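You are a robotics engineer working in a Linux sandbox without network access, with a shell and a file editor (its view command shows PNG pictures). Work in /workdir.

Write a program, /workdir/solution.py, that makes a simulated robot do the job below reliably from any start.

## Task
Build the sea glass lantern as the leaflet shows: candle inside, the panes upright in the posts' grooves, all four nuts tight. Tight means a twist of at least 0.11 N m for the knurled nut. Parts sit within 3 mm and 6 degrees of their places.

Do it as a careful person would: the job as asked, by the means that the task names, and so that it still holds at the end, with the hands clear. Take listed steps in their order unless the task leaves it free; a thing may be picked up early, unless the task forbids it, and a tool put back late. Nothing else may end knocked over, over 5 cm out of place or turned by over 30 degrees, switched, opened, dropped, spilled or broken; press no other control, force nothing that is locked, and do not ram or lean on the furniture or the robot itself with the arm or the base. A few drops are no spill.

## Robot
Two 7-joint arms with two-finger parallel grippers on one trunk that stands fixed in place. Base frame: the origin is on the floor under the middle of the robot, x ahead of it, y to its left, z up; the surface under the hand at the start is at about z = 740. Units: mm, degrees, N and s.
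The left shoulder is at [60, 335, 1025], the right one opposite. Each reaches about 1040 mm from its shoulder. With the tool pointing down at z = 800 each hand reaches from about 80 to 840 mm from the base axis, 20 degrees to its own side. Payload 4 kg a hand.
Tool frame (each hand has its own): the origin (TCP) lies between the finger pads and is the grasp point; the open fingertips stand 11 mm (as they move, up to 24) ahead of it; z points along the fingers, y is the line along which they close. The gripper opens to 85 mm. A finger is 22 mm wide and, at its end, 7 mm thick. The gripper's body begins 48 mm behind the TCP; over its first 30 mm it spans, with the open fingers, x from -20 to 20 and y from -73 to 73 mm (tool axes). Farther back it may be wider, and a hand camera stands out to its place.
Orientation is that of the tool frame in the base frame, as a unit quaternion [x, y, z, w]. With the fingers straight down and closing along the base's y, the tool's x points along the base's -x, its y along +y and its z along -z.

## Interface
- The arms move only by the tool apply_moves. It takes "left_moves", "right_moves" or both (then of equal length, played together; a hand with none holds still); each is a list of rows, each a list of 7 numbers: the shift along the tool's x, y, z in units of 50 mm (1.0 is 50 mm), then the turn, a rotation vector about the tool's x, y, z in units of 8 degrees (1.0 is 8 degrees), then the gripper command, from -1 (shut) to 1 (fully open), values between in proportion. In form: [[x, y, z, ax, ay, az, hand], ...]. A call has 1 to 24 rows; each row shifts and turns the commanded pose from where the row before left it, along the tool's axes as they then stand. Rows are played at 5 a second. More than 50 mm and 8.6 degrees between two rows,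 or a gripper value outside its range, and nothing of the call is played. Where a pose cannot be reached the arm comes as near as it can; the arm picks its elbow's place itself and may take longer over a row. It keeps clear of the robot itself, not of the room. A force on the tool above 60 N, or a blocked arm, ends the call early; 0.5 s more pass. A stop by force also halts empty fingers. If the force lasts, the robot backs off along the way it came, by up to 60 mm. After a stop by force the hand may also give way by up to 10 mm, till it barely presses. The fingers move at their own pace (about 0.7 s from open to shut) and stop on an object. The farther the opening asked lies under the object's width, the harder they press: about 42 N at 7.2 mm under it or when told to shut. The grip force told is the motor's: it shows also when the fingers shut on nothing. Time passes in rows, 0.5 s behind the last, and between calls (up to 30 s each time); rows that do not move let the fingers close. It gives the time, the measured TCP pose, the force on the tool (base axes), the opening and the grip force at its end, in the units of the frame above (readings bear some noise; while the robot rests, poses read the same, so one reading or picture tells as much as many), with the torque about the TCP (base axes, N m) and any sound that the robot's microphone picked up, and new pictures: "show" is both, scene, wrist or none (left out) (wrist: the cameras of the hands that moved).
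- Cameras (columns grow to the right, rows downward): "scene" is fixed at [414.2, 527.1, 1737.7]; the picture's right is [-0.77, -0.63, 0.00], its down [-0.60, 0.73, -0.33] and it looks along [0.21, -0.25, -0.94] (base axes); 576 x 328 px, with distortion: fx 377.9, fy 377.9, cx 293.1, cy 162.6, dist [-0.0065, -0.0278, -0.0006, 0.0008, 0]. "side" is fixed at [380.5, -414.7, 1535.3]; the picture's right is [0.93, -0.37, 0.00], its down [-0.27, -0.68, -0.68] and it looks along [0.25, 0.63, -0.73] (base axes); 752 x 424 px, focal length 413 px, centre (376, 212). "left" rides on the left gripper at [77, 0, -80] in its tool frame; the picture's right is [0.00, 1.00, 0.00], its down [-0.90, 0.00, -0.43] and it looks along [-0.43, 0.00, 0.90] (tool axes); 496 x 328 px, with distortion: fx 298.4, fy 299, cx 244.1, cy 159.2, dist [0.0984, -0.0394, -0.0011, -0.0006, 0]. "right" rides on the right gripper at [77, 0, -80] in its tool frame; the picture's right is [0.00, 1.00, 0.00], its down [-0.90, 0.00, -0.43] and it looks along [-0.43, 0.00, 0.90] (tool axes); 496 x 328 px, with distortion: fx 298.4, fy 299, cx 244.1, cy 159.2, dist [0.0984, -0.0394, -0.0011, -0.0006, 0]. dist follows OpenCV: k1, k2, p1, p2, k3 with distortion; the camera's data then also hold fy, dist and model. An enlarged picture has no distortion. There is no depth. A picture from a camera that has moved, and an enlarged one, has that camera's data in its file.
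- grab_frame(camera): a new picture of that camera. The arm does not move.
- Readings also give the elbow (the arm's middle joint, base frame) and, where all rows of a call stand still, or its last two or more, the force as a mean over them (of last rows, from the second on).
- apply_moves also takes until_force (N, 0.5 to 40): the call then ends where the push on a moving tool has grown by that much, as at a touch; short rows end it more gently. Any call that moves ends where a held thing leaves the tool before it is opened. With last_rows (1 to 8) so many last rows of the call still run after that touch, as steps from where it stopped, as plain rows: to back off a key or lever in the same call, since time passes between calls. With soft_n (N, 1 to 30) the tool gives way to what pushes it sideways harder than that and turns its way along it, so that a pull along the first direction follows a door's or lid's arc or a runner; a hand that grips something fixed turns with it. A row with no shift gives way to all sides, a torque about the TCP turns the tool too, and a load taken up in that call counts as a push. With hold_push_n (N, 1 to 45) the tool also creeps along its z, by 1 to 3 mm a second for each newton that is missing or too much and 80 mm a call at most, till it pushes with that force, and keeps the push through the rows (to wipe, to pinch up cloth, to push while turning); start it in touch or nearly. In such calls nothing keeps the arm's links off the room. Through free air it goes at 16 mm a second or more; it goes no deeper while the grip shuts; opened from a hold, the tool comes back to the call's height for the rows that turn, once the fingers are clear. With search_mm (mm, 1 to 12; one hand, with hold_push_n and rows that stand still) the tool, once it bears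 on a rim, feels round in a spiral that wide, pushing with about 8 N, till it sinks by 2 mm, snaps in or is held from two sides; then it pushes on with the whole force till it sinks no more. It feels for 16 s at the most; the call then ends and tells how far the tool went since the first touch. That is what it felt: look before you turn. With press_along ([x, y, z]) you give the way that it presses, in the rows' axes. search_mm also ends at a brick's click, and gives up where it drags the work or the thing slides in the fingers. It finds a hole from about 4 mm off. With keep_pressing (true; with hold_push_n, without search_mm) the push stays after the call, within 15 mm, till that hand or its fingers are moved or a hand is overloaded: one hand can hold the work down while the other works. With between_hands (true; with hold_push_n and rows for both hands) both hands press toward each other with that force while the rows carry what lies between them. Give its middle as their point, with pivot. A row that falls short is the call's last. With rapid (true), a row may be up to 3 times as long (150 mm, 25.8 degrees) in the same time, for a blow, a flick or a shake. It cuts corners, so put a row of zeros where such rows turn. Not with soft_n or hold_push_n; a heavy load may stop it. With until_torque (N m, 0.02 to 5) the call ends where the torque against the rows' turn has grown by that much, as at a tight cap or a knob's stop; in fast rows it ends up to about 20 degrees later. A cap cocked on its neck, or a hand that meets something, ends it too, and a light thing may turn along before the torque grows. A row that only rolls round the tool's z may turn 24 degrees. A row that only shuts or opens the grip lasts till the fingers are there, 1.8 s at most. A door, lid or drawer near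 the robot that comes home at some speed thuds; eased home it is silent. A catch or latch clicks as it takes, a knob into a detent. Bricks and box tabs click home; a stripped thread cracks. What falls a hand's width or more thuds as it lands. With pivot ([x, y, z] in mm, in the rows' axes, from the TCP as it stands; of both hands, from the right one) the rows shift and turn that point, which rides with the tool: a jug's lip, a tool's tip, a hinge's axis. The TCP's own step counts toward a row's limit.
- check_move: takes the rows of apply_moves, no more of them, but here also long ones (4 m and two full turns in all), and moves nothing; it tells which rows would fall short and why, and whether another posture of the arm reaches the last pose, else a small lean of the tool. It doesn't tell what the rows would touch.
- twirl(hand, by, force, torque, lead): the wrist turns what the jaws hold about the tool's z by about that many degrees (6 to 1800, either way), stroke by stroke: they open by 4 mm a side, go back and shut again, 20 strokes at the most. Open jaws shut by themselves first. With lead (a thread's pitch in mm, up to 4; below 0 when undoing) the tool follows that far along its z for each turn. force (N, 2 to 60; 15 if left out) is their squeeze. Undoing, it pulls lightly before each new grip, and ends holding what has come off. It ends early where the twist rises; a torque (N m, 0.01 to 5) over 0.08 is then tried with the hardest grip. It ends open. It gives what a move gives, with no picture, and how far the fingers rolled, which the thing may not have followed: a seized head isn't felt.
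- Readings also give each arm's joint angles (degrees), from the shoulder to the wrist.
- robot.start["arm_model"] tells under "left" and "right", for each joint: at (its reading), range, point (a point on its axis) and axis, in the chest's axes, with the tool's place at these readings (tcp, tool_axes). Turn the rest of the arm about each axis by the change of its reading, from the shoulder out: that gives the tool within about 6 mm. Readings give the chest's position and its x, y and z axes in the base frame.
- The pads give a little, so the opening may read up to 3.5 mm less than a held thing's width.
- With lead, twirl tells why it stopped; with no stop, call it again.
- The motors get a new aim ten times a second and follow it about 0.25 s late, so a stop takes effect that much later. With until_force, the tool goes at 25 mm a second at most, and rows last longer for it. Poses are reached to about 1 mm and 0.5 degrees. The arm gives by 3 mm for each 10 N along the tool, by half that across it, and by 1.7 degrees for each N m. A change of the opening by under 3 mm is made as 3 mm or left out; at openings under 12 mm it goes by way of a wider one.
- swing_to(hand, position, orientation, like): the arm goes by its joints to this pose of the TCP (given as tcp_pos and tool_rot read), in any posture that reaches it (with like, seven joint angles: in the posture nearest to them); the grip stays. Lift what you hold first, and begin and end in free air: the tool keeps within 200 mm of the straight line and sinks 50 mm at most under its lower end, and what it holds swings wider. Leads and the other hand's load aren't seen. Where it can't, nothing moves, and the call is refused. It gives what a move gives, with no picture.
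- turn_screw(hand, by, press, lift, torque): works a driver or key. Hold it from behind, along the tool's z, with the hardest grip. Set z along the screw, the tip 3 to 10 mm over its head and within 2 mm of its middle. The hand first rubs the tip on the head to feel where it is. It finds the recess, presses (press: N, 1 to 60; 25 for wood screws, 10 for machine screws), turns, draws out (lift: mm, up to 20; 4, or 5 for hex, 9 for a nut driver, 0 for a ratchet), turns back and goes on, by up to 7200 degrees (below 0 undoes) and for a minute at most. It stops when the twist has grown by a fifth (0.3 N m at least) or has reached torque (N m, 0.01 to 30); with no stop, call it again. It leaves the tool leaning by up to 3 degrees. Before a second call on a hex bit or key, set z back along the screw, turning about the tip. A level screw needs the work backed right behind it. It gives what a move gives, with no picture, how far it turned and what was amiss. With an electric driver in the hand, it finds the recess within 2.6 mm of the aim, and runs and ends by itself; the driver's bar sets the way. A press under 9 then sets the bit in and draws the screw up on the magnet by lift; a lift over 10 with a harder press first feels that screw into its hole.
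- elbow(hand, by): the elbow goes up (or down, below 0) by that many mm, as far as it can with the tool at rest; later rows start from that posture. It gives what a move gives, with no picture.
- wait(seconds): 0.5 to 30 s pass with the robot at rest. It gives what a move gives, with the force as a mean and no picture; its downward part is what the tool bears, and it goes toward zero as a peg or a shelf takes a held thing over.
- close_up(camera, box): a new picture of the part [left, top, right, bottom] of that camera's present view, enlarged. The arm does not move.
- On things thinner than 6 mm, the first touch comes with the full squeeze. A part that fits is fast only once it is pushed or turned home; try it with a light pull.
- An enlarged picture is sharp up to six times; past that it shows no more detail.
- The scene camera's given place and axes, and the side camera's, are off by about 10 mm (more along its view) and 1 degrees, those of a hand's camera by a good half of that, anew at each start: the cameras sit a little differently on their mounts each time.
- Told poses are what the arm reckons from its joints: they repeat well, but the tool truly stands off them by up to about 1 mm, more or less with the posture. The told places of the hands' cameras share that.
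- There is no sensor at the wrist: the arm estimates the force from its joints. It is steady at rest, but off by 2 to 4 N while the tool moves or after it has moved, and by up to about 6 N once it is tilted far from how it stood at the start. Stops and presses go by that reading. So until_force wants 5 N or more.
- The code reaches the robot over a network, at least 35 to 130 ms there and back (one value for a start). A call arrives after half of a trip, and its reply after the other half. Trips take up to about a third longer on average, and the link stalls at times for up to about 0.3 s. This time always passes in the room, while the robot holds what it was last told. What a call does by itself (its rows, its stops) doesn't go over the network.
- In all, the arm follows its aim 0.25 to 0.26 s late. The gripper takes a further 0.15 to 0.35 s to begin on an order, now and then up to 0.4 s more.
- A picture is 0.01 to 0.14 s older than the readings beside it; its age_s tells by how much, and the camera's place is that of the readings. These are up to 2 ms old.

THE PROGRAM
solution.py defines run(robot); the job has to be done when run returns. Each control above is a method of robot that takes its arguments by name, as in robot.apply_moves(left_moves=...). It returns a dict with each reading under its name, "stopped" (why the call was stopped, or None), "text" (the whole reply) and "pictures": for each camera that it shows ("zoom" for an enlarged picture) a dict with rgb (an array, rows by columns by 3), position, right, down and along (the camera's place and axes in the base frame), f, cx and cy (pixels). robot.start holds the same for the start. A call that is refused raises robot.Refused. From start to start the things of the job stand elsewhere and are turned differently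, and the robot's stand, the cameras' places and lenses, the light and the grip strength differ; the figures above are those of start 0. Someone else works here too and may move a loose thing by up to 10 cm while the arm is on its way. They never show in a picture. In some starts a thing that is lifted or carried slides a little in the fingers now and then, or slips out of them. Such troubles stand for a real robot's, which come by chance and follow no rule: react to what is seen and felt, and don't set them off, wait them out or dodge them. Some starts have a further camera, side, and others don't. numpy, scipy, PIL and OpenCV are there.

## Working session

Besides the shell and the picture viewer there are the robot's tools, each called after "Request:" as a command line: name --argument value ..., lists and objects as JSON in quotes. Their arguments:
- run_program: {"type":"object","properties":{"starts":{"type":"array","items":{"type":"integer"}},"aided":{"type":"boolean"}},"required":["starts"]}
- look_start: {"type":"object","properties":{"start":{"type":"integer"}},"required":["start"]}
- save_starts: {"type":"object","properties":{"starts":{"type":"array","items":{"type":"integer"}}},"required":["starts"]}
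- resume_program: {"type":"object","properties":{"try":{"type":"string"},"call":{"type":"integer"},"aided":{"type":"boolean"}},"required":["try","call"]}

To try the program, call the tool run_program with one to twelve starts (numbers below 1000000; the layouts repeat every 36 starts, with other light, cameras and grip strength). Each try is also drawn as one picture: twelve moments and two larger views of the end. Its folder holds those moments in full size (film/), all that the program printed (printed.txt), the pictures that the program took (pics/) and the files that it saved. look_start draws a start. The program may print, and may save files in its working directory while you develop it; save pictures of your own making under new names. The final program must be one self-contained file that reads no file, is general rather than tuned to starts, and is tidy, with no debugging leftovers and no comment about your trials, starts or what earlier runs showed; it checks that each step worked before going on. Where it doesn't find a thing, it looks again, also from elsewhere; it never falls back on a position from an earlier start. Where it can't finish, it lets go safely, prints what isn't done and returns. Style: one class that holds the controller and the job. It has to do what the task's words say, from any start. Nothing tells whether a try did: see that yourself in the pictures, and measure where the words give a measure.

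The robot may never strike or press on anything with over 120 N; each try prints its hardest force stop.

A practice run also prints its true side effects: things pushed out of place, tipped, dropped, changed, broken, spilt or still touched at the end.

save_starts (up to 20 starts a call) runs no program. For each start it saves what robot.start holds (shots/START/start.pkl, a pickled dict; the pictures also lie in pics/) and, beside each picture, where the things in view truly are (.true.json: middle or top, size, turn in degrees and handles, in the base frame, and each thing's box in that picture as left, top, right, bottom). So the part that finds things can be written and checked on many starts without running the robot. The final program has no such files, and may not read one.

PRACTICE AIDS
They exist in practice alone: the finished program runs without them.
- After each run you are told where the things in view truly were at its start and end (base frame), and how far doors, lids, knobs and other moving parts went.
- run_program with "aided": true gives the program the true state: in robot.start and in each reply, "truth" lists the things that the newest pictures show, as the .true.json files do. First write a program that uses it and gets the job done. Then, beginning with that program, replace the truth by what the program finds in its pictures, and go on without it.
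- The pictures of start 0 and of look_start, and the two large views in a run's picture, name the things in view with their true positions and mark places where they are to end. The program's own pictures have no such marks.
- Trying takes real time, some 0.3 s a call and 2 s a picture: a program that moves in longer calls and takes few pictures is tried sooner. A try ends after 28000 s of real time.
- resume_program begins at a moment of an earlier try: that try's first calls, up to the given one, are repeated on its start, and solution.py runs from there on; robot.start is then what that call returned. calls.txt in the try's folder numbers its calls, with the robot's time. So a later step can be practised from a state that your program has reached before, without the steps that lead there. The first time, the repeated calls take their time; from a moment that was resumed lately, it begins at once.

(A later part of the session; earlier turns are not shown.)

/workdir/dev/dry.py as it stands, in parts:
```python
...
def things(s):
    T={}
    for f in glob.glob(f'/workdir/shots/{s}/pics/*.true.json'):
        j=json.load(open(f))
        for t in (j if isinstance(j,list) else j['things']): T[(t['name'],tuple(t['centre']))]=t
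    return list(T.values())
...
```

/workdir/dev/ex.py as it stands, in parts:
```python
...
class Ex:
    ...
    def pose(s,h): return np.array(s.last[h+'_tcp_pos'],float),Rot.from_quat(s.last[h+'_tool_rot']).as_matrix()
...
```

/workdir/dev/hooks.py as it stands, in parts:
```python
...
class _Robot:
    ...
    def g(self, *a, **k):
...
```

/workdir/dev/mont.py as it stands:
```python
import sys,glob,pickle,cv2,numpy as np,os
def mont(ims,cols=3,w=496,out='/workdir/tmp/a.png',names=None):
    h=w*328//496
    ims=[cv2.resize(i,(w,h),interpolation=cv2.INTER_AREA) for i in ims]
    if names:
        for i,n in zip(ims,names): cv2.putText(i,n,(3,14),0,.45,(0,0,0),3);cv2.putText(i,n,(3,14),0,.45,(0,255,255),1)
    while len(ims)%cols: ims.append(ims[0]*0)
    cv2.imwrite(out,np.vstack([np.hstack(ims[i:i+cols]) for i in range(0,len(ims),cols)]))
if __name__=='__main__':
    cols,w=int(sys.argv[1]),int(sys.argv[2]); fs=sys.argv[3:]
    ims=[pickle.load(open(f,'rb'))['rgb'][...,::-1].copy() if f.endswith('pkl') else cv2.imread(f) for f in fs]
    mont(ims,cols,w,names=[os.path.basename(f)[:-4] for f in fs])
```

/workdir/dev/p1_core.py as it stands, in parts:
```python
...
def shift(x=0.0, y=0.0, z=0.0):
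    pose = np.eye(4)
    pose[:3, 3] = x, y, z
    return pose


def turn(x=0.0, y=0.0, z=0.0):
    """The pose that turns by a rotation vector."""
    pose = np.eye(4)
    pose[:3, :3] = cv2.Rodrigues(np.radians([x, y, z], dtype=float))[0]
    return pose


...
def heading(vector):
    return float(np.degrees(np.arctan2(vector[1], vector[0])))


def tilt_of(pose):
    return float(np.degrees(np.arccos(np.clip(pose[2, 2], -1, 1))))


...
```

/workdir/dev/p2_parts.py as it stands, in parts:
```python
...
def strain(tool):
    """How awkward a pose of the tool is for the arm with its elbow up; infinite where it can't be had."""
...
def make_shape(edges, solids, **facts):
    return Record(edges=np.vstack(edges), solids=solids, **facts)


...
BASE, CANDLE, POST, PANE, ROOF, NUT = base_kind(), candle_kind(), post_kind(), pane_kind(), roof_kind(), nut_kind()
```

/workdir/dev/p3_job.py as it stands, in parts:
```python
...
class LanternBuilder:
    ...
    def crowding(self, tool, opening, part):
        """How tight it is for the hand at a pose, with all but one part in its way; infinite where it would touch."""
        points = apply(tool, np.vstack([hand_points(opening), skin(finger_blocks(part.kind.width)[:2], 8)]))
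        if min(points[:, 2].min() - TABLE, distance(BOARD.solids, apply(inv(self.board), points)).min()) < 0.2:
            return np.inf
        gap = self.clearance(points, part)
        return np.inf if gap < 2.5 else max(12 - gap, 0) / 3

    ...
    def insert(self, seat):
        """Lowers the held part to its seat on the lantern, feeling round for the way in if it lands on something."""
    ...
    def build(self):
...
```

Request:
run_program --starts '[36,45,38,47,49,58]' --aided true

```text
start 36: the program ran to its end; ended at 61 s after 29 calls; force stops 0; side effects: none; picture: runs/010_start36/film.png
truly, at the start (base frame, mm): lantern base middle [594.0, 303.0, 822.0], turned -178.0 degrees; flameless candle middle [746.0, 109.0, 781.0], turned 90.0 degrees; grooved post middle [541.0, 409.0, 802.0], turned -90.0 degrees; grooved post middle [611.0, 409.0, 802.0], turned -90.0 degrees; grooved post middle [681.0, 409.0, 802.0], turned -90.0 degrees; grooved post middle [751.0, 409.0, 802.0], turned -90.0 degrees; blue glass pane middle [681.0, 544.0, 799.0], turned -90.0 degrees; green glass pane middle [611.0, 544.0, 799.0], turned -90.0 degrees; green glass pane middle [751.0, 544.0, 799.0], turned -90.0 degrees; blue glass pane middle [541.0, 544.0, 799.0], turned -90.0 degrees; lantern roof middle [716.0, -11.0, 793.0], turned -90.0 degrees; knurled nut middle [575.0, -169.0, 746.0], turned 119.0 degrees; knurled nut middle [481.0, -103.0, 758.0], turned -63.0 degrees; knurled nut middle [483.0, 115.0, 758.0], turned 81.0 degrees; knurled nut middle [411.0, 64.0, 746.0], turned 52.0 degrees; lantern work board middle [646.0, 244.0, 757.0], turned -90.0 degrees
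truly, at the end (base frame, mm): lantern base middle [594.0, 303.0, 822.0], turned -178.0 degrees; flameless candle middle [746.0, 109.0, 781.0], turned 90.0 degrees; grooved post middle [541.0, 409.0, 802.0], turned -90.0 degrees; grooved post middle [611.0, 409.0, 802.0], turned -90.0 degrees; grooved post middle [681.0, 409.0, 802.0], turned -90.0 degrees; grooved post middle [751.0, 409.0, 802.0], turned -90.0 degrees; blue glass pane middle [681.0, 544.0, 799.0], turned -90.0 degrees; green glass pane middle [611.0, 544.0, 799.0], turned -90.0 degrees; green glass pane middle [751.0, 544.0, 799.0], turned -90.0 degrees; blue glass pane middle [541.0, 544.0, 799.0], turned -90.0 degrees; lantern roof middle [716.0, -11.0, 793.0], turned -90.0 degrees; knurled nut middle [575.0, -169.0, 746.0], turned 119.0 degrees; knurled nut middle [481.0, -103.0, 758.0], turned -63.0 degrees; knurled nut middle [483.0, 115.0, 758.0], turned 81.0 degrees; knurled nut middle [411.0, 64.0, 746.0], turned 52.0 degrees; lantern leaflet middle [921.0, 211.0, 873.0], turned -90.0 degrees
Traceback (most recent call last):
  File "solution.py", line 1208, in run
    try: _run(_Robot(robot))
         ~~~~^^^^^^^^^^^^^^^
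  File "solution.py", line 1137, in run
    LanternBuilder(robot).build()
    ~~~~~~~~~~~~~~~~~~~~~~~~~~~^^
  File "solution.py", line 1122, in build
    self.attempt(self.mount_part, CANDLE, shift(z=24))
    ~~~~~~~~~~~~^^^^^^^^^^^^^^^^^^^^^^^^^^^^^^^^^^^^^^
  File "solution.py", line 1106, in attempt
    return step(*arguments)
  File "solution.py", line 1179, in g
    r = fn(self, *a, **k); return r
  File "solution.py", line 1049, in mount_part
    if not self.examine(part):
           ~~~~~~~~~~~~^^^^^^
  File "solution.py", line 1179, in g
    r = fn(self, *a, **k); return r
  File "solution.py", line 816, in examine
    if self.sight(part, afresh=True):
       ~~~~~~~~~~^^^^^^^^^^^^^^^^^^^
  File "solution.py", line 1179, in g
    r = fn(self, *a, **k); return r
  File "solution.py", line 838, in sight
    fits.append(fit([view], kind, pose, (5, 5, 0.3 * (kind in (PANE, ROOF)), loose, loose * (kind is NUT), 5),
                                                      ^^^^^^^^^^^^^^^^^^^^
ValueError: operands could not be broadcast together with shapes (560,13) (1056,13) 

clock 60.8 real 114 pics 17

start 45: the program ran to its end; ended at 84 s after 43 calls; force stops 0; side effects: none; picture: runs/010_start45/film.png
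truly, at the start (base frame, mm): lantern base middle [749.0, 256.0, 822.0], turned 172.0 degrees; flameless candle middle [800.0, 119.0, 781.0], turned 56.0 degrees; grooved post middle [591.0, 359.0, 802.0], turned -90.0 degrees; grooved post middle [661.0, 359.0, 802.0], turned -90.0 degrees; grooved post middle [731.0, 359.0, 802.0], turned -90.0 degrees; grooved post middle [801.0, 359.0, 802.0], turned -90.0 degrees; blue glass pane middle [731.0, 494.0, 799.0], turned -90.0 degrees; green glass pane middle [661.0, 494.0, 799.0], turned -90.0 degrees; green glass pane middle [801.0, 494.0, 799.0], turned -90.0 degrees; blue glass pane middle [591.0, 494.0, 799.0], turned -90.0 degrees; lantern roof middle [766.0, -61.0, 793.0], turned -90.0 degrees; knurled nut middle [561.0, 184.0, 758.0], turned -105.0 degrees; knurled nut middle [551.0, -139.0, 758.0], turned 156.0 degrees; knurled nut middle [486.0, 257.0, 746.0], turned 18.0 degrees; knurled nut middle [491.0, 156.0, 746.0], turned 123.0 degrees
truly, at the end (base frame, mm): lantern base middle [694.0, 253.0, 822.0], turned 148.0 degrees; flameless candle middle [800.0, 119.0, 781.0], turned 56.0 degrees; grooved post middle [591.0, 359.0, 802.0], turned -90.0 degrees; grooved post middle [656.0, 362.0, 802.0], turned -93.0 degrees; grooved post middle [731.0, 359.0, 802.0], turned -90.0 degrees; grooved post middle [801.0, 359.0, 802.0], turned -90.0 degrees; blue glass pane middle [731.0, 494.0, 799.0], turned -90.0 degrees; green glass pane middle [661.0, 494.0, 799.0], turned -90.0 degrees; green glass pane middle [801.0, 494.0, 799.0], turned -90.0 degrees; blue glass pane middle [591.0, 494.0, 799.0], turned -90.0 degrees; lantern roof middle [766.0, -61.0, 793.0], turned -90.0 degrees; knurled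 nut middle [561.0, 184.0, 758.0], turned -105.0 degrees; knurled nut middle [551.0, -139.0, 758.0], turned 156.0 degrees; knurled nut middle [486.0, 257.0, 746.0], turned 18.0 degrees; knurled nut middle [491.0, 156.0, 746.0], turned 123.0 degrees; lantern work board middle [696.0, 194.0, 757.0], turned -90.0 degrees
Traceback (most recent call last):
  File "solution.py", line 1208, in run
    try: _run(_Robot(robot))
         ~~~~^^^^^^^^^^^^^^^
  File "solution.py", line 1137, in run
    LanternBuilder(robot).build()
    ~~~~~~~~~~~~~~~~~~~~~~~~~~~^^
  File "solution.py", line 1122, in build
    self.attempt(self.mount_part, CANDLE, shift(z=24))
    ~~~~~~~~~~~~^^^^^^^^^^^^^^^^^^^^^^^^^^^^^^^^^^^^^^
  File "solution.py", line 1106, in attempt
    return step(*arguments)
  File "solution.py", line 1179, in g
    r = fn(self, *a, **k); return r
  File "solution.py", line 1049, in mount_part
    if not self.examine(part):
           ~~~~~~~~~~~~^^^^^^
  File "solution.py", line 1179, in g
    r = fn(self, *a, **k); return r
  File "solution.py", line 816, in examine
    if self.sight(part, afresh=True):
       ~~~~~~~~~~^^^^^^^^^^^^^^^^^^^
  File "solution.py", line 1179, in g
    r = fn(self, *a, **k); return r
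  File "solution.py", line 838, in sight
    fits.append(fit([view], kind, pose, (5, 5, 0.3 * (kind in (PANE, ROOF)), loose, loose * (kind is NUT), 5),
                                                      ^^^^^^^^^^^^^^^^^^^^
ValueError: operands could not be broadcast together with shapes (560,13) (1056,13) 

clock 84.0 real 136 pics 23

start 38: the program ran to its end; ended at 77 s after 42 calls; force stops 0; side effects: none; picture: runs/010_start38/film.png
truly, at the start (base frame, mm): lantern base middle [712.0, 232.0, 822.0], turned 16.0 degrees; flameless candle middle [742.0, 64.0, 781.0], turned 163.0 degrees; grooved post middle [591.0, 359.0, 802.0], turned -90.0 degrees; grooved post middle [661.0, 359.0, 802.0], turned -90.0 degrees; grooved post middle [731.0, 359.0, 802.0], turned -90.0 degrees; grooved post middle [801.0, 359.0, 802.0], turned -90.0 degrees; blue glass pane middle [731.0, 494.0, 799.0], turned -90.0 degrees; green glass pane middle [661.0, 494.0, 799.0], turned -90.0 degrees; green glass pane middle [801.0, 494.0, 799.0], turned -90.0 degrees; blue glass pane middle [591.0, 494.0, 799.0], turned -90.0 degrees; lantern roof middle [766.0, -61.0, 793.0], turned -90.0 degrees; knurled nut middle [531.0, -39.0, 758.0], turned 37.0 degrees; knurled nut middle [632.0, -145.0, 758.0], turned -158.0 degrees; knurled nut middle [470.0, 126.0, 746.0], turned 154.0 degrees; knurled nut middle [547.0, 90.0, 758.0], turned 74.0 degrees
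truly, at the end (base frame, mm): lantern base middle [665.0, 237.0, 822.0], turned 11.0 degrees; flameless candle middle [742.0, 64.0, 781.0], turned 163.0 degrees; grooved post middle [591.0, 359.0, 802.0], turned -90.0 degrees; grooved post middle [661.0, 359.0, 802.0], turned -90.0 degrees; grooved post middle [731.0, 359.0, 802.0], turned -90.0 degrees; grooved post middle [801.0, 359.0, 802.0], turned -90.0 degrees; blue glass pane middle [731.0, 494.0, 799.0], turned -90.0 degrees; green glass pane middle [661.0, 494.0, 799.0], turned -90.0 degrees; green glass pane middle [801.0, 494.0, 799.0], turned -90.0 degrees; blue glass pane middle [591.0, 494.0, 799.0], turned -90.0 degrees; lantern roof middle [766.0, -61.0, 793.0], turned -90.0 degrees; knurled nut middle [531.0, -39.0, 758.0], turned 37.0 degrees; knurled nut middle [632.0, -145.0, 758.0], turned -158.0 degrees; knurled nut middle [470.0, 126.0, 746.0], turned 154.0 degrees; knurled nut middle [547.0, 90.0, 758.0], turned 74.0 degrees; lantern work board middle [696.0, 194.0, 757.0], turned -90.0 degrees
Traceback (most recent call last):
  File "solution.py", line 1208, in run
    try: _run(_Robot(robot))
         ~~~~^^^^^^^^^^^^^^^
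  File "solution.py", line 1137, in run
    LanternBuilder(robot).build()
    ~~~~~~~~~~~~~~~~~~~~~~~~~~~^^
  File "solution.py", line 1122, in build
    self.attempt(self.mount_part, CANDLE, shift(z=24))
    ~~~~~~~~~~~~^^^^^^^^^^^^^^^^^^^^^^^^^^^^^^^^^^^^^^
  File "solution.py", line 1106, in attempt
    return step(*arguments)
  File "solution.py", line 1179, in g
    r = fn(self, *a, **k); return r
  File "solution.py", line 1049, in mount_part
    if not self.examine(part):
           ~~~~~~~~~~~~^^^^^^
  File "solution.py", line 1179, in g
    r = fn(self, *a, **k); return r
  File "solution.py", line 816, in examine
    if self.sight(part, afresh=True):
       ~~~~~~~~~~^^^^^^^^^^^^^^^^^^^
  File "solution.py", line 1179, in g
    r = fn(self, *a, **k); return r
  File "solution.py", line 838, in sight
    fits.append(fit([view], kind, pose, (5, 5, 0.3 * (kind in (PANE, ROOF)), loose, loose * (kind is NUT), 5),
                                                      ^^^^^^^^^^^^^^^^^^^^
ValueError: operands could not be broadcast together with shapes (560,13) (1056,13) 

clock 76.4 real 122 pics 22

start 47: the program ran to its end; ended at 61 s after 29 calls; force stops 0; side effects: none; picture: runs/010_start47/film.png
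truly, at the start (base frame, mm): lantern base middle [649.0, 278.0, 822.0], turned 51.0 degrees; flameless candle middle [746.0, 109.0, 781.0], turned 90.0 degrees; grooved post middle [541.0, 409.0, 802.0], turned -90.0 degrees; grooved post middle [611.0, 409.0, 802.0], turned -90.0 degrees; grooved post middle [681.0, 409.0, 802.0], turned -90.0 degrees; grooved post middle [751.0, 409.0, 802.0], turned -90.0 degrees; blue glass pane middle [681.0, 544.0, 799.0], turned -90.0 degrees; green glass pane middle [611.0, 544.0, 799.0], turned -90.0 degrees; green glass pane middle [751.0, 544.0, 799.0], turned -90.0 degrees; blue glass pane middle [541.0, 544.0, 799.0], turned -90.0 degrees; lantern roof middle [716.0, -11.0, 793.0], turned -90.0 degrees; knurled nut middle [488.0, 263.0, 758.0], turned 91.0 degrees; knurled nut middle [480.0, -116.0, 758.0], turned -174.0 degrees; knurled nut middle [574.0, -21.0, 758.0], turned 110.0 degrees; knurled nut middle [483.0, 182.0, 758.0], turned 133.0 degrees; lantern work board middle [646.0, 244.0, 757.0], turned -90.0 degrees
truly, at the end (base frame, mm): lantern base middle [649.0, 278.0, 822.0], turned 51.0 degrees; flameless candle middle [746.0, 109.0, 781.0], turned 90.0 degrees; grooved post middle [541.0, 409.0, 802.0], turned -90.0 degrees; grooved post middle [611.0, 409.0, 802.0], turned -90.0 degrees; grooved post middle [681.0, 409.0, 802.0], turned -90.0 degrees; grooved post middle [751.0, 409.0, 802.0], turned -90.0 degrees; blue glass pane middle [681.0, 544.0, 799.0], turned -90.0 degrees; green glass pane middle [611.0, 544.0, 799.0], turned -90.0 degrees; green glass pane middle [751.0, 544.0, 799.0], turned -90.0 degrees; blue glass pane middle [541.0, 544.0, 799.0], turned -90.0 degrees; lantern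 roof middle [716.0, -11.0, 793.0], turned -90.0 degrees; knurled nut middle [488.0, 263.0, 758.0], turned 91.0 degrees; knurled nut middle [480.0, -116.0, 758.0], turned -174.0 degrees; knurled nut middle [574.0, -21.0, 758.0], turned 110.0 degrees; knurled nut middle [483.0, 182.0, 758.0], turned 133.0 degrees; lantern leaflet middle [926.0, 237.0, 873.0], turned -90.0 degrees
Traceback (most recent call last):
  File "solution.py", line 1208, in run
    try: _run(_Robot(robot))
         ~~~~^^^^^^^^^^^^^^^
  File "solution.py", line 1137, in run
    LanternBuilder(robot).build()
    ~~~~~~~~~~~~~~~~~~~~~~~~~~~^^
  File "solution.py", line 1122, in build
    self.attempt(self.mount_part, CANDLE, shift(z=24))
    ~~~~~~~~~~~~^^^^^^^^^^^^^^^^^^^^^^^^^^^^^^^^^^^^^^
  File "solution.py", line 1106, in attempt
    return step(*arguments)
  File "solution.py", line 1179, in g
    r = fn(self, *a, **k); return r
  File "solution.py", line 1049, in mount_part
    if not self.examine(part):
           ~~~~~~~~~~~~^^^^^^
  File "solution.py", line 1179, in g
    r = fn(self, *a, **k); return r
  File "solution.py", line 816, in examine
    if self.sight(part, afresh=True):
       ~~~~~~~~~~^^^^^^^^^^^^^^^^^^^
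  File "solution.py", line 1179, in g
    r = fn(self, *a, **k); return r
  File "solution.py", line 838, in sight
    fits.append(fit([view], kind, pose, (5, 5, 0.3 * (kind in (PANE, ROOF)), loose, loose * (kind is NUT), 5),
                                                      ^^^^^^^^^^^^^^^^^^^^
ValueError: operands could not be broadcast together with shapes (560,13) (1056,13) 

clock 60.8 real 104 pics 17

start 49: the program ran to its end; ended at 61 s after 29 calls; force stops 0; side effects: none; picture: runs/010_start49/film.png
truly, at the start (base frame, mm): lantern base middle [631.0, 281.0, 822.0], turned 16.0 degrees; flameless candle middle [650.0, 121.0, 781.0], turned -112.0 degrees; grooved post middle [591.0, 409.0, 802.0], turned -90.0 degrees; grooved post middle [661.0, 409.0, 802.0], turned -90.0 degrees; grooved post middle [731.0, 409.0, 802.0], turned -90.0 degrees; grooved post middle [801.0, 409.0, 802.0], turned -90.0 degrees; blue glass pane middle [731.0, 544.0, 799.0], turned -90.0 degrees; green glass pane middle [661.0, 544.0, 799.0], turned -90.0 degrees; green glass pane middle [801.0, 544.0, 799.0], turned -90.0 degrees; blue glass pane middle [591.0, 544.0, 799.0], turned -90.0 degrees; lantern roof middle [766.0, -11.0, 793.0], turned -90.0 degrees; knurled nut middle [534.0, -109.0, 758.0], turned -70.0 degrees; knurled nut middle [412.0, 78.0, 746.0], turned 25.0 degrees; knurled nut middle [450.0, 253.0, 746.0], turned -61.0 degrees; knurled nut middle [532.0, 138.0, 758.0], turned 15.0 degrees
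truly, at the end (base frame, mm): lantern base middle [631.0, 281.0, 822.0], turned 16.0 degrees; flameless candle middle [650.0, 121.0, 781.0], turned -112.0 degrees; grooved post middle [591.0, 409.0, 802.0], turned -90.0 degrees; grooved post middle [661.0, 409.0, 802.0], turned -90.0 degrees; grooved post middle [731.0, 409.0, 802.0], turned -90.0 degrees; grooved post middle [801.0, 409.0, 802.0], turned -90.0 degrees; blue glass pane middle [731.0, 544.0, 799.0], turned -90.0 degrees; green glass pane middle [661.0, 544.0, 799.0], turned -90.0 degrees; green glass pane middle [801.0, 544.0, 799.0], turned -90.0 degrees; blue glass pane middle [591.0, 544.0, 799.0], turned -90.0 degrees; lantern roof middle [766.0, -11.0, 793.0], turned -90.0 degrees; knurled nut middle [534.0, -109.0, 758.0], turned -70.0 degrees; knurled nut middle [412.0, 78.0, 746.0], turned 25.0 degrees; knurled nut middle [450.0, 253.0, 746.0], turned -61.0 degrees; knurled nut middle [532.0, 138.0, 758.0], turned 15.0 degrees; lantern work board middle [696.0, 244.0, 757.0], turned -90.0 degrees
Traceback (most recent call last):
  File "solution.py", line 1208, in run
    try: _run(_Robot(robot))
         ~~~~^^^^^^^^^^^^^^^
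  File "solution.py", line 1137, in run
    LanternBuilder(robot).build()
    ~~~~~~~~~~~~~~~~~~~~~~~~~~~^^
  File "solution.py", line 1122, in build
    self.attempt(self.mount_part, CANDLE, shift(z=24))
    ~~~~~~~~~~~~^^^^^^^^^^^^^^^^^^^^^^^^^^^^^^^^^^^^^^
  File "solution.py", line 1106, in attempt
    return step(*arguments)
  File "solution.py", line 1179, in g
    r = fn(self, *a, **k); return r
  File "solution.py", line 1049, in mount_part
    if not self.examine(part):
           ~~~~~~~~~~~~^^^^^^
  File "solution.py", line 1179, in g
    r = fn(self, *a, **k); return r
  File "solution.py", line 816, in examine
    if self.sight(part, afresh=True):
       ~~~~~~~~~~^^^^^^^^^^^^^^^^^^^
  File "solution.py", line 1179, in g
    r = fn(self, *a, **k); return r
  File "solution.py", line 838, in sight
    fits.append(fit([view], kind, pose, (5, 5, 0.3 * (kind in (PANE, ROOF)), loose, loose * (kind is NUT), 5),
                                                      ^^^^^^^^^^^^^^^^^^^^
ValueError: operands could not be broadcast together with shapes (560,13) (1056,13) 

clock 60.8 real 117 pics 17

start 58: the program ran to its end; ended at 60 s after 29 calls; force stops 0; side effects: none; picture: runs/010_start58/film.png
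truly, at the start (base frame, mm): lantern base middle [592.0, 249.0, 822.0], turned -170.0 degrees; flameless candle middle [645.0, 118.0, 781.0], turned 102.0 degrees; grooved post middle [541.0, 409.0, 802.0], turned -90.0 degrees; grooved post middle [611.0, 409.0, 802.0], turned -90.0 degrees; grooved post middle [681.0, 409.0, 802.0], turned -90.0 degrees; grooved post middle [751.0, 409.0, 802.0], turned -90.0 degrees; blue glass pane middle [681.0, 544.0, 799.0], turned -90.0 degrees; green glass pane middle [611.0, 544.0, 799.0], turned -90.0 degrees; green glass pane middle [751.0, 544.0, 799.0], turned -90.0 degrees; blue glass pane middle [541.0, 544.0, 799.0], turned -90.0 degrees; lantern roof middle [716.0, -11.0, 793.0], turned -90.0 degrees; knurled nut middle [447.0, 220.0, 746.0], turned -10.0 degrees; knurled nut middle [591.0, -155.0, 746.0], turned 15.0 degrees; knurled nut middle [496.0, -147.0, 746.0], turned 6.0 degrees; knurled nut middle [400.0, 77.0, 746.0], turned 38.0 degrees
truly, at the end (base frame, mm): lantern base middle [592.0, 249.0, 822.0], turned -170.0 degrees; flameless candle middle [645.0, 118.0, 781.0], turned 102.0 degrees; grooved post middle [541.0, 409.0, 802.0], turned -90.0 degrees; grooved post middle [611.0, 409.0, 802.0], turned -90.0 degrees; grooved post middle [681.0, 409.0, 802.0], turned -90.0 degrees; grooved post middle [751.0, 409.0, 802.0], turned -90.0 degrees; blue glass pane middle [681.0, 544.0, 799.0], turned -90.0 degrees; green glass pane middle [611.0, 544.0, 799.0], turned -90.0 degrees; green glass pane middle [751.0, 544.0, 799.0], turned -90.0 degrees; blue glass pane middle [541.0, 544.0, 799.0], turned -90.0 degrees; lantern roof middle [716.0, -11.0, 793.0], turned -90.0 degrees; knurled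 nut middle [447.0, 220.0, 746.0], turned -10.0 degrees; knurled nut middle [591.0, -155.0, 746.0], turned 15.0 degrees; knurled nut middle [496.0, -147.0, 746.0], turned 6.0 degrees; knurled nut middle [400.0, 77.0, 746.0], turned 38.0 degrees; lantern work board middle [646.0, 244.0, 757.0], turned -90.0 degrees
Traceback (most recent call last):
  File "solution.py", line 1208, in run
    try: _run(_Robot(robot))
         ~~~~^^^^^^^^^^^^^^^
  File "solution.py", line 1137, in run
    LanternBuilder(robot).build()
    ~~~~~~~~~~~~~~~~~~~~~~~~~~~^^
  File "solution.py", line 1122, in build
    self.attempt(self.mount_part, CANDLE, shift(z=24))
    ~~~~~~~~~~~~^^^^^^^^^^^^^^^^^^^^^^^^^^^^^^^^^^^^^^
  File "solution.py", line 1106, in attempt
    return step(*arguments)
  File "solution.py", line 1179, in g
    r = fn(self, *a, **k); return r
  File "solution.py", line 1049, in mount_part
    if not self.examine(part):
           ~~~~~~~~~~~~^^^^^^
  File "solution.py", line 1179, in g
    r = fn(self, *a, **k); return r
  File "solution.py", line 816, in examine
    if self.sight(part, afresh=True):
       ~~~~~~~~~~^^^^^^^^^^^^^^^^^^^
  File "solution.py", line 1179, in g
    r = fn(self, *a, **k); return r
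  File "solution.py", line 838, in sight
    fits.append(fit([view], kind, pose, (5, 5, 0.3 * (kind in (PANE, ROOF)), loose, loose * (kind is NUT), 5),
                                                      ^^^^^^^^^^^^^^^^^^^^
ValueError: operands could not be broadcast together with shapes (560,13) (1056,13) 

clock 59.4 real 116 pics 17
```

```bash
cd /workdir && cut -c1-200 runs/010_start45/log.txt | grep -v "loose" | head -60; ls runs/010_start45/pics | tail -4; for s in 36 38 47 49 58; do grep -c loose runs/010_start$s/log.txt; grep calibrate runs/010_start$s/log.txt | tail -1; done
```

```text
   5.4 .1 apply 0  [ 452.4  434.2 1044.1] F [0.5, -0.1, 0.9] T [0.11, 0.15, -0.11] w 85.3 0.0 [28, 20, 60, 92, -17, 78, -146] 
  13.5 .2 swing 0  [ 469.9  330.4 1020.1] F [1.5, -0.9, 0.1] T [0.31, 0.13, 0.11] w 85.3 0.1 [-2, 9, -2, 103, 0, 58, 0] 
  13.5 > calibrate  rt10
  14.8  .3 apply 3  [ 470.1  329.5 1020.1] F [0.2, -0.4, -0.4] T [0.41, 0.06, 0.22] w 85.3 0.1 [-2, 0, -2, 117, 0, 38, 0] 
  14.8 = calibrate ? v [1] 0.92 [-1.03 -5.05 -2.11] y0.4 t0.2 TRUE [749.0, 256.0] 752.0 172.0 0
  14.8 = calibrate ? v [2, 3] 0.96 [-1.07 -5.07 -2.03] y0.4 t0.2 TRUE [749.0, 256.0] 752.0 172.0 0
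  14.8 > survey  rt13
  16.4  .7 apply 1  [ 470.1  329.5 1020. ] F [0.1, -0.3, -0.4] T [0.39, 0.04, 0.22] w 85.3 0.0 [-2, 0, -2, 117, 0, 38, 0] 
  18.2  .8 apply 6  [ 432.6  503.5 1035.2] F [1.2, -1.1, -0.1] T [0.5, 0.25, 0.1] w 85.3 0.0 [-20, 1, 17, 114, -22, 46, 49] 
  20.7  .10 apply 8  [ 653.9  503.8 1034.4] F [0.1, -1.2, -0.9] T [0.43, 0.1, 0.09] w 85.3 0.2 [-12, 27, 14, 79, -21, 53, 33] 
  23.4  .12 apply 9  [ 652.   223.3 1033.7] F [0.6, -0.5, 0.3] T [0.15, 0.17, 0.19] w 85.3 0.1 [25, 24, 18, 84, -4, 47, -8] 
  26.2  .14 apply 10  [ 623.7  -66.6 1036.4] F [0.9, -1.1, -0.1] T [0.57, 0.24, 0.17] w 85.3 0.0 [52, 41, 22, 56, 1, 65, -38] 
  28.4  .16 apply 7  [ 413.   -65.6 1036.1] F [0.9, -1.4, -0.2] T [0.3, 0.05, 0.24] w 85.3 0.1 [78, 22, 25, 88, 14, 58, -62] 
  31.2  .18 apply 10  [ 435.   223.6 1036. ] F [-0.3, -0.9, 0.3] T [0.54, 0.12, 0.12] w 85.3 0.1 [66, -5, 39, 118, 20, 44, -37] 
  31.2 = base [749.71 254.8  752.  ] y81.5 t0.0
  31.2 > read_label  rt90
  59.5  .20 apply 9  [715.2 265.  998.3] F [1.4, -1.0, -0.4] T [0.48, 0.21, 0.16] w 85.3 0.1 [22, 34, 29, 76, -24, 49, 18] 
  59.5  = sight_lantern ? v [10] 0.79 [749.48 255.73 752.03] y81.5 t0.0 TRUE [749.0, 256.0] 752.0 172.0 0
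  59.5  = sight_lantern ? v [11, 12] 0.83 [749.23 255.93 752.45] y81.5 t0.0 TRUE [749.0, 256.0] 752.0 172.0 0
  59.5  = moved [-0.48  1.13  0.45] 0.01 True
  59.5 > draw_base_near  rt108
  59.5  = plan ('0.9', 'pick', '[786.37 197.83 864.07] y-8.5 t150.0', 'place', '[702.67 183.07 864.07] y-8.5 t150.0', 'lean', np.float64(0.0))
  64.8  .28 apply 5  [785.7 197.5 939.1] F [1.4, -0.9, 0.4] T [0.36, 0.32, 0.06] w 23.5 0.0 [23, 45, 26, 69, -28, 41, 16] 
  64.8  = sight_lantern ? v [17] 0.67 [749.12 255.5  752.45] y171.6 t0.0 TRUE [749.0, 256.0] 752.0 172.0 0
  64.8  = sight_lantern ? v [18, 19] 0.74 [748.68 255.72 752.41] y171.5 t0.0 TRUE [749.0, 256.0] 752.0 172.0 0
  64.8  = moved [-0.55 -0.21 -0.04] 0.01 True
  66.4  .32 apply 2  [786.4 198.2 924.8] F [0.9, -1.1, -0.8] T [0.28, 0.08, 0.08] w 23.5 0.1 [23, 46, 25, 71, -28, 38, 16] 
  69.7  .33 apply 13 {'until_force': 8} [784.6 196.8 863.7] F [0.5, -0.2, 0.2] T [0.41, 0.24, 0.1] w 23.5 0.1 [22, 50, 21, 74, -30, 30, 19] 
  71.2  .34 apply 1  [784.7 197.  864. ] F [1.3, 0.6, 0.8] T [0.41, 0.27, 0.11] w 4.9 22.8 [22, 50, 21, 74, -30, 30, 19] 
  75.4  .35 apply 18 {'until_force': 20} [701.6 181.6 863.8] F [4.8, -1.9, 1.0] T [0.61, 0.04, 0.12] w 4.9 22.5 [28, 41, 22, 93, -34, 20, 23] 
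  76.7  .36 apply 1  [701.  181.4 862.9] F [1.3, -1.6, 0.0] T [0.66, 0.1, 0.2] w 18.8 0.1 [27, 42, 22, 92, -34, 21, 22] 
  78.2  .37 apply 4  [700.9 181.1 898.2] F [1.1, -0.9, -1.3] T [0.42, 0.08, -0.13] w 18.8 0.0 [30, 39, 25, 91, -31, 26, 20] 
  80.5  .38 apply 7  [628.8 252.3 997.6] F [1.1, -1.5, -0.9] T [0.42, 0.05, 0.08] w 18.8 0.2 [30, 24, 31, 94, -22, 41, 19] 
  80.5  = sight_lantern ? v [20] 0.79 [693.39 251.85 752.38] y148.1 t0.0 TRUE [694.0, 253.0] 752.0 148.0 0
  80.5  = sight_lantern ? v [21, 22] 0.95 [693.22 251.98 752.64] y148.1 t0.0 TRUE [694.0, 253.0] 752.0 148.0 0
  80.5  = moved [28.25 11.02  0.23] -23.49 True
  80.5 > mount_part candle rt134
  80.5  > examine candle rt134
  84.0   .42 apply 6  [736.2 143.6 940.4] F [1.8, -1.4, -0.9] T [0.51, 0.26, 0.14] w 18.8 0.1 [25, 37, 17, 88, -32, 21, 28] 
051_zoom.json
051_zoom.png
053_zoom.json
053_zoom.png
14
  14.0 = calibrate ? v [2, 3] 0.96 [ 5.3  -0.32  0.12] y0.8 t0.5 TRUE [594.0, 303.0] 752.0 -178.0 0
14
  14.3 = calibrate ? v [2, 3] 0.96 [-2.34  1.99  7.48] y0.2 t0.2 TRUE [712.0, 232.0] 752.0 16.0 0
14
  13.6 = calibrate ? v [2, 3] 0.96 [-7.5  -5.6   8.26] y0.0 t0.6 TRUE [649.0, 278.0] 752.0 51.0 0
14
  14.2 = calibrate ? v [2, 3] 0.96 [-0.79 -2.71 -6.15] y-0.0 t0.6 TRUE [631.0, 281.0] 752.0 16.0 0
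14
  13.1 = calibrate ? v [2, 3] 0.96 [-1.02  0.01 -1.36] y0.1 t0.8 TRUE [592.0, 249.0] 752.0 -170.0 0
```

```bash
cd /workdir && sed -i 's/return Record(edges=np.vstack(edges), solids=solids, \*\*facts)/return Record(**facts, edges=np.vstack(edges), solids=solids)/' dev/p2_parts.py && cat > tmp/t.py <<'E'
import sys; sys.path.insert(0,'dev')
from dry import *
class D(Dry):
    def plan(s,part,goals,entry):
        r=super().plan(part,goals,entry)
        if not r and not hasattr(s,'said'):
            s.said=1; k=part.kind; print(k.name,part.pose[:3,3],part.pose[:3,2])
            for (b,h),l in product(k.grips,k.leans):
                p=part.pose@turn(x=l)@h
                if strain(p)<np.inf:
                    c=s.crowding(p,k.opening,part)
                    if c<np.inf or k is PANE: print('  rel%.0f tilt%.0f yaw%.0f b%.1f s%.1f c%.1f'%(180-tilt_of(h),180-tilt_of(p),heading(p[:3,0]),b,strain(p),c),[(round(max(strain(g@h),strain(shift(z=entry+8)@g@h)),1),round(s.crowding(g@h,k.opening,part),1)) for g in goals[:2]] if k is PANE else '')
        return r
np.set_printoptions(legacy='1.25')
for n in (5,24,26,35):
    print(n,[t for t in things(n) if t.get('tilt',0)>5 and 'nut' in t['name']])
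    try: D(n).build()
    except KeyError: pass
E
python3 tmp/t.py | cut -c1-220; python3 dev/mont.py 4 400 runs/009_start58/v033*.pkl runs/009_start58/v036*.pkl runs/009_start62/v033*.pkl runs/009_start71/v036*.pkl
```

```text
5 []
pane [801. 594. 752.] [0. 0. 1.]
  rel40 tilt40 yaw93 b1.5 s3.0 c0.0 [(inf, 2.8), (inf, 2.8)]
  rel40 tilt40 yaw93 b1.9 s3.1 c0.0 [(inf, 1.5), (inf, 1.5)]
24 [{'name': 'knurled nut', 'centre': [448.0, 259.0, 746.0], 'size': [23.0, 23.0, 12.0], 'yaw': 123.0, 'tilt': 180, 'foot_top_z': [740.0, 752.0], 'box': [-19, 91, 4, 110]}]
nut [448. 259. 752.] [-0.  0. -1.]
  rel155 tilt25 yaw93 b4.2 s0.3 c2.8 
  rel155 tilt25 yaw-117 b4.2 s0.3 c1.6 
Trying again: there is no way to grip the nut.
26 [{'name': 'knurled nut', 'centre': [536.0, -185.0, 749.0], 'size': [23.0, 23.0, 12.0], 'yaw': 9.0, 'tilt': 36, 'foot_top_z': [736.0, 762.0]}]
nut [ 536.   -185.    740.29] [0.58 0.09 0.81]
Trying again: there is no way to grip the nut.
35 [{'name': 'knurled nut', 'centre': [513.0, 19.0, 751.0], 'size': [23.0, 23.0, 12.0], 'yaw': -86.0, 'tilt': 90, 'foot_top_z': [736.0, 766.0]}]
nut [513.    19.   747.16] [ 0.07 -1.    0.  ]
Trying again: there is no way to grip the nut.
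```

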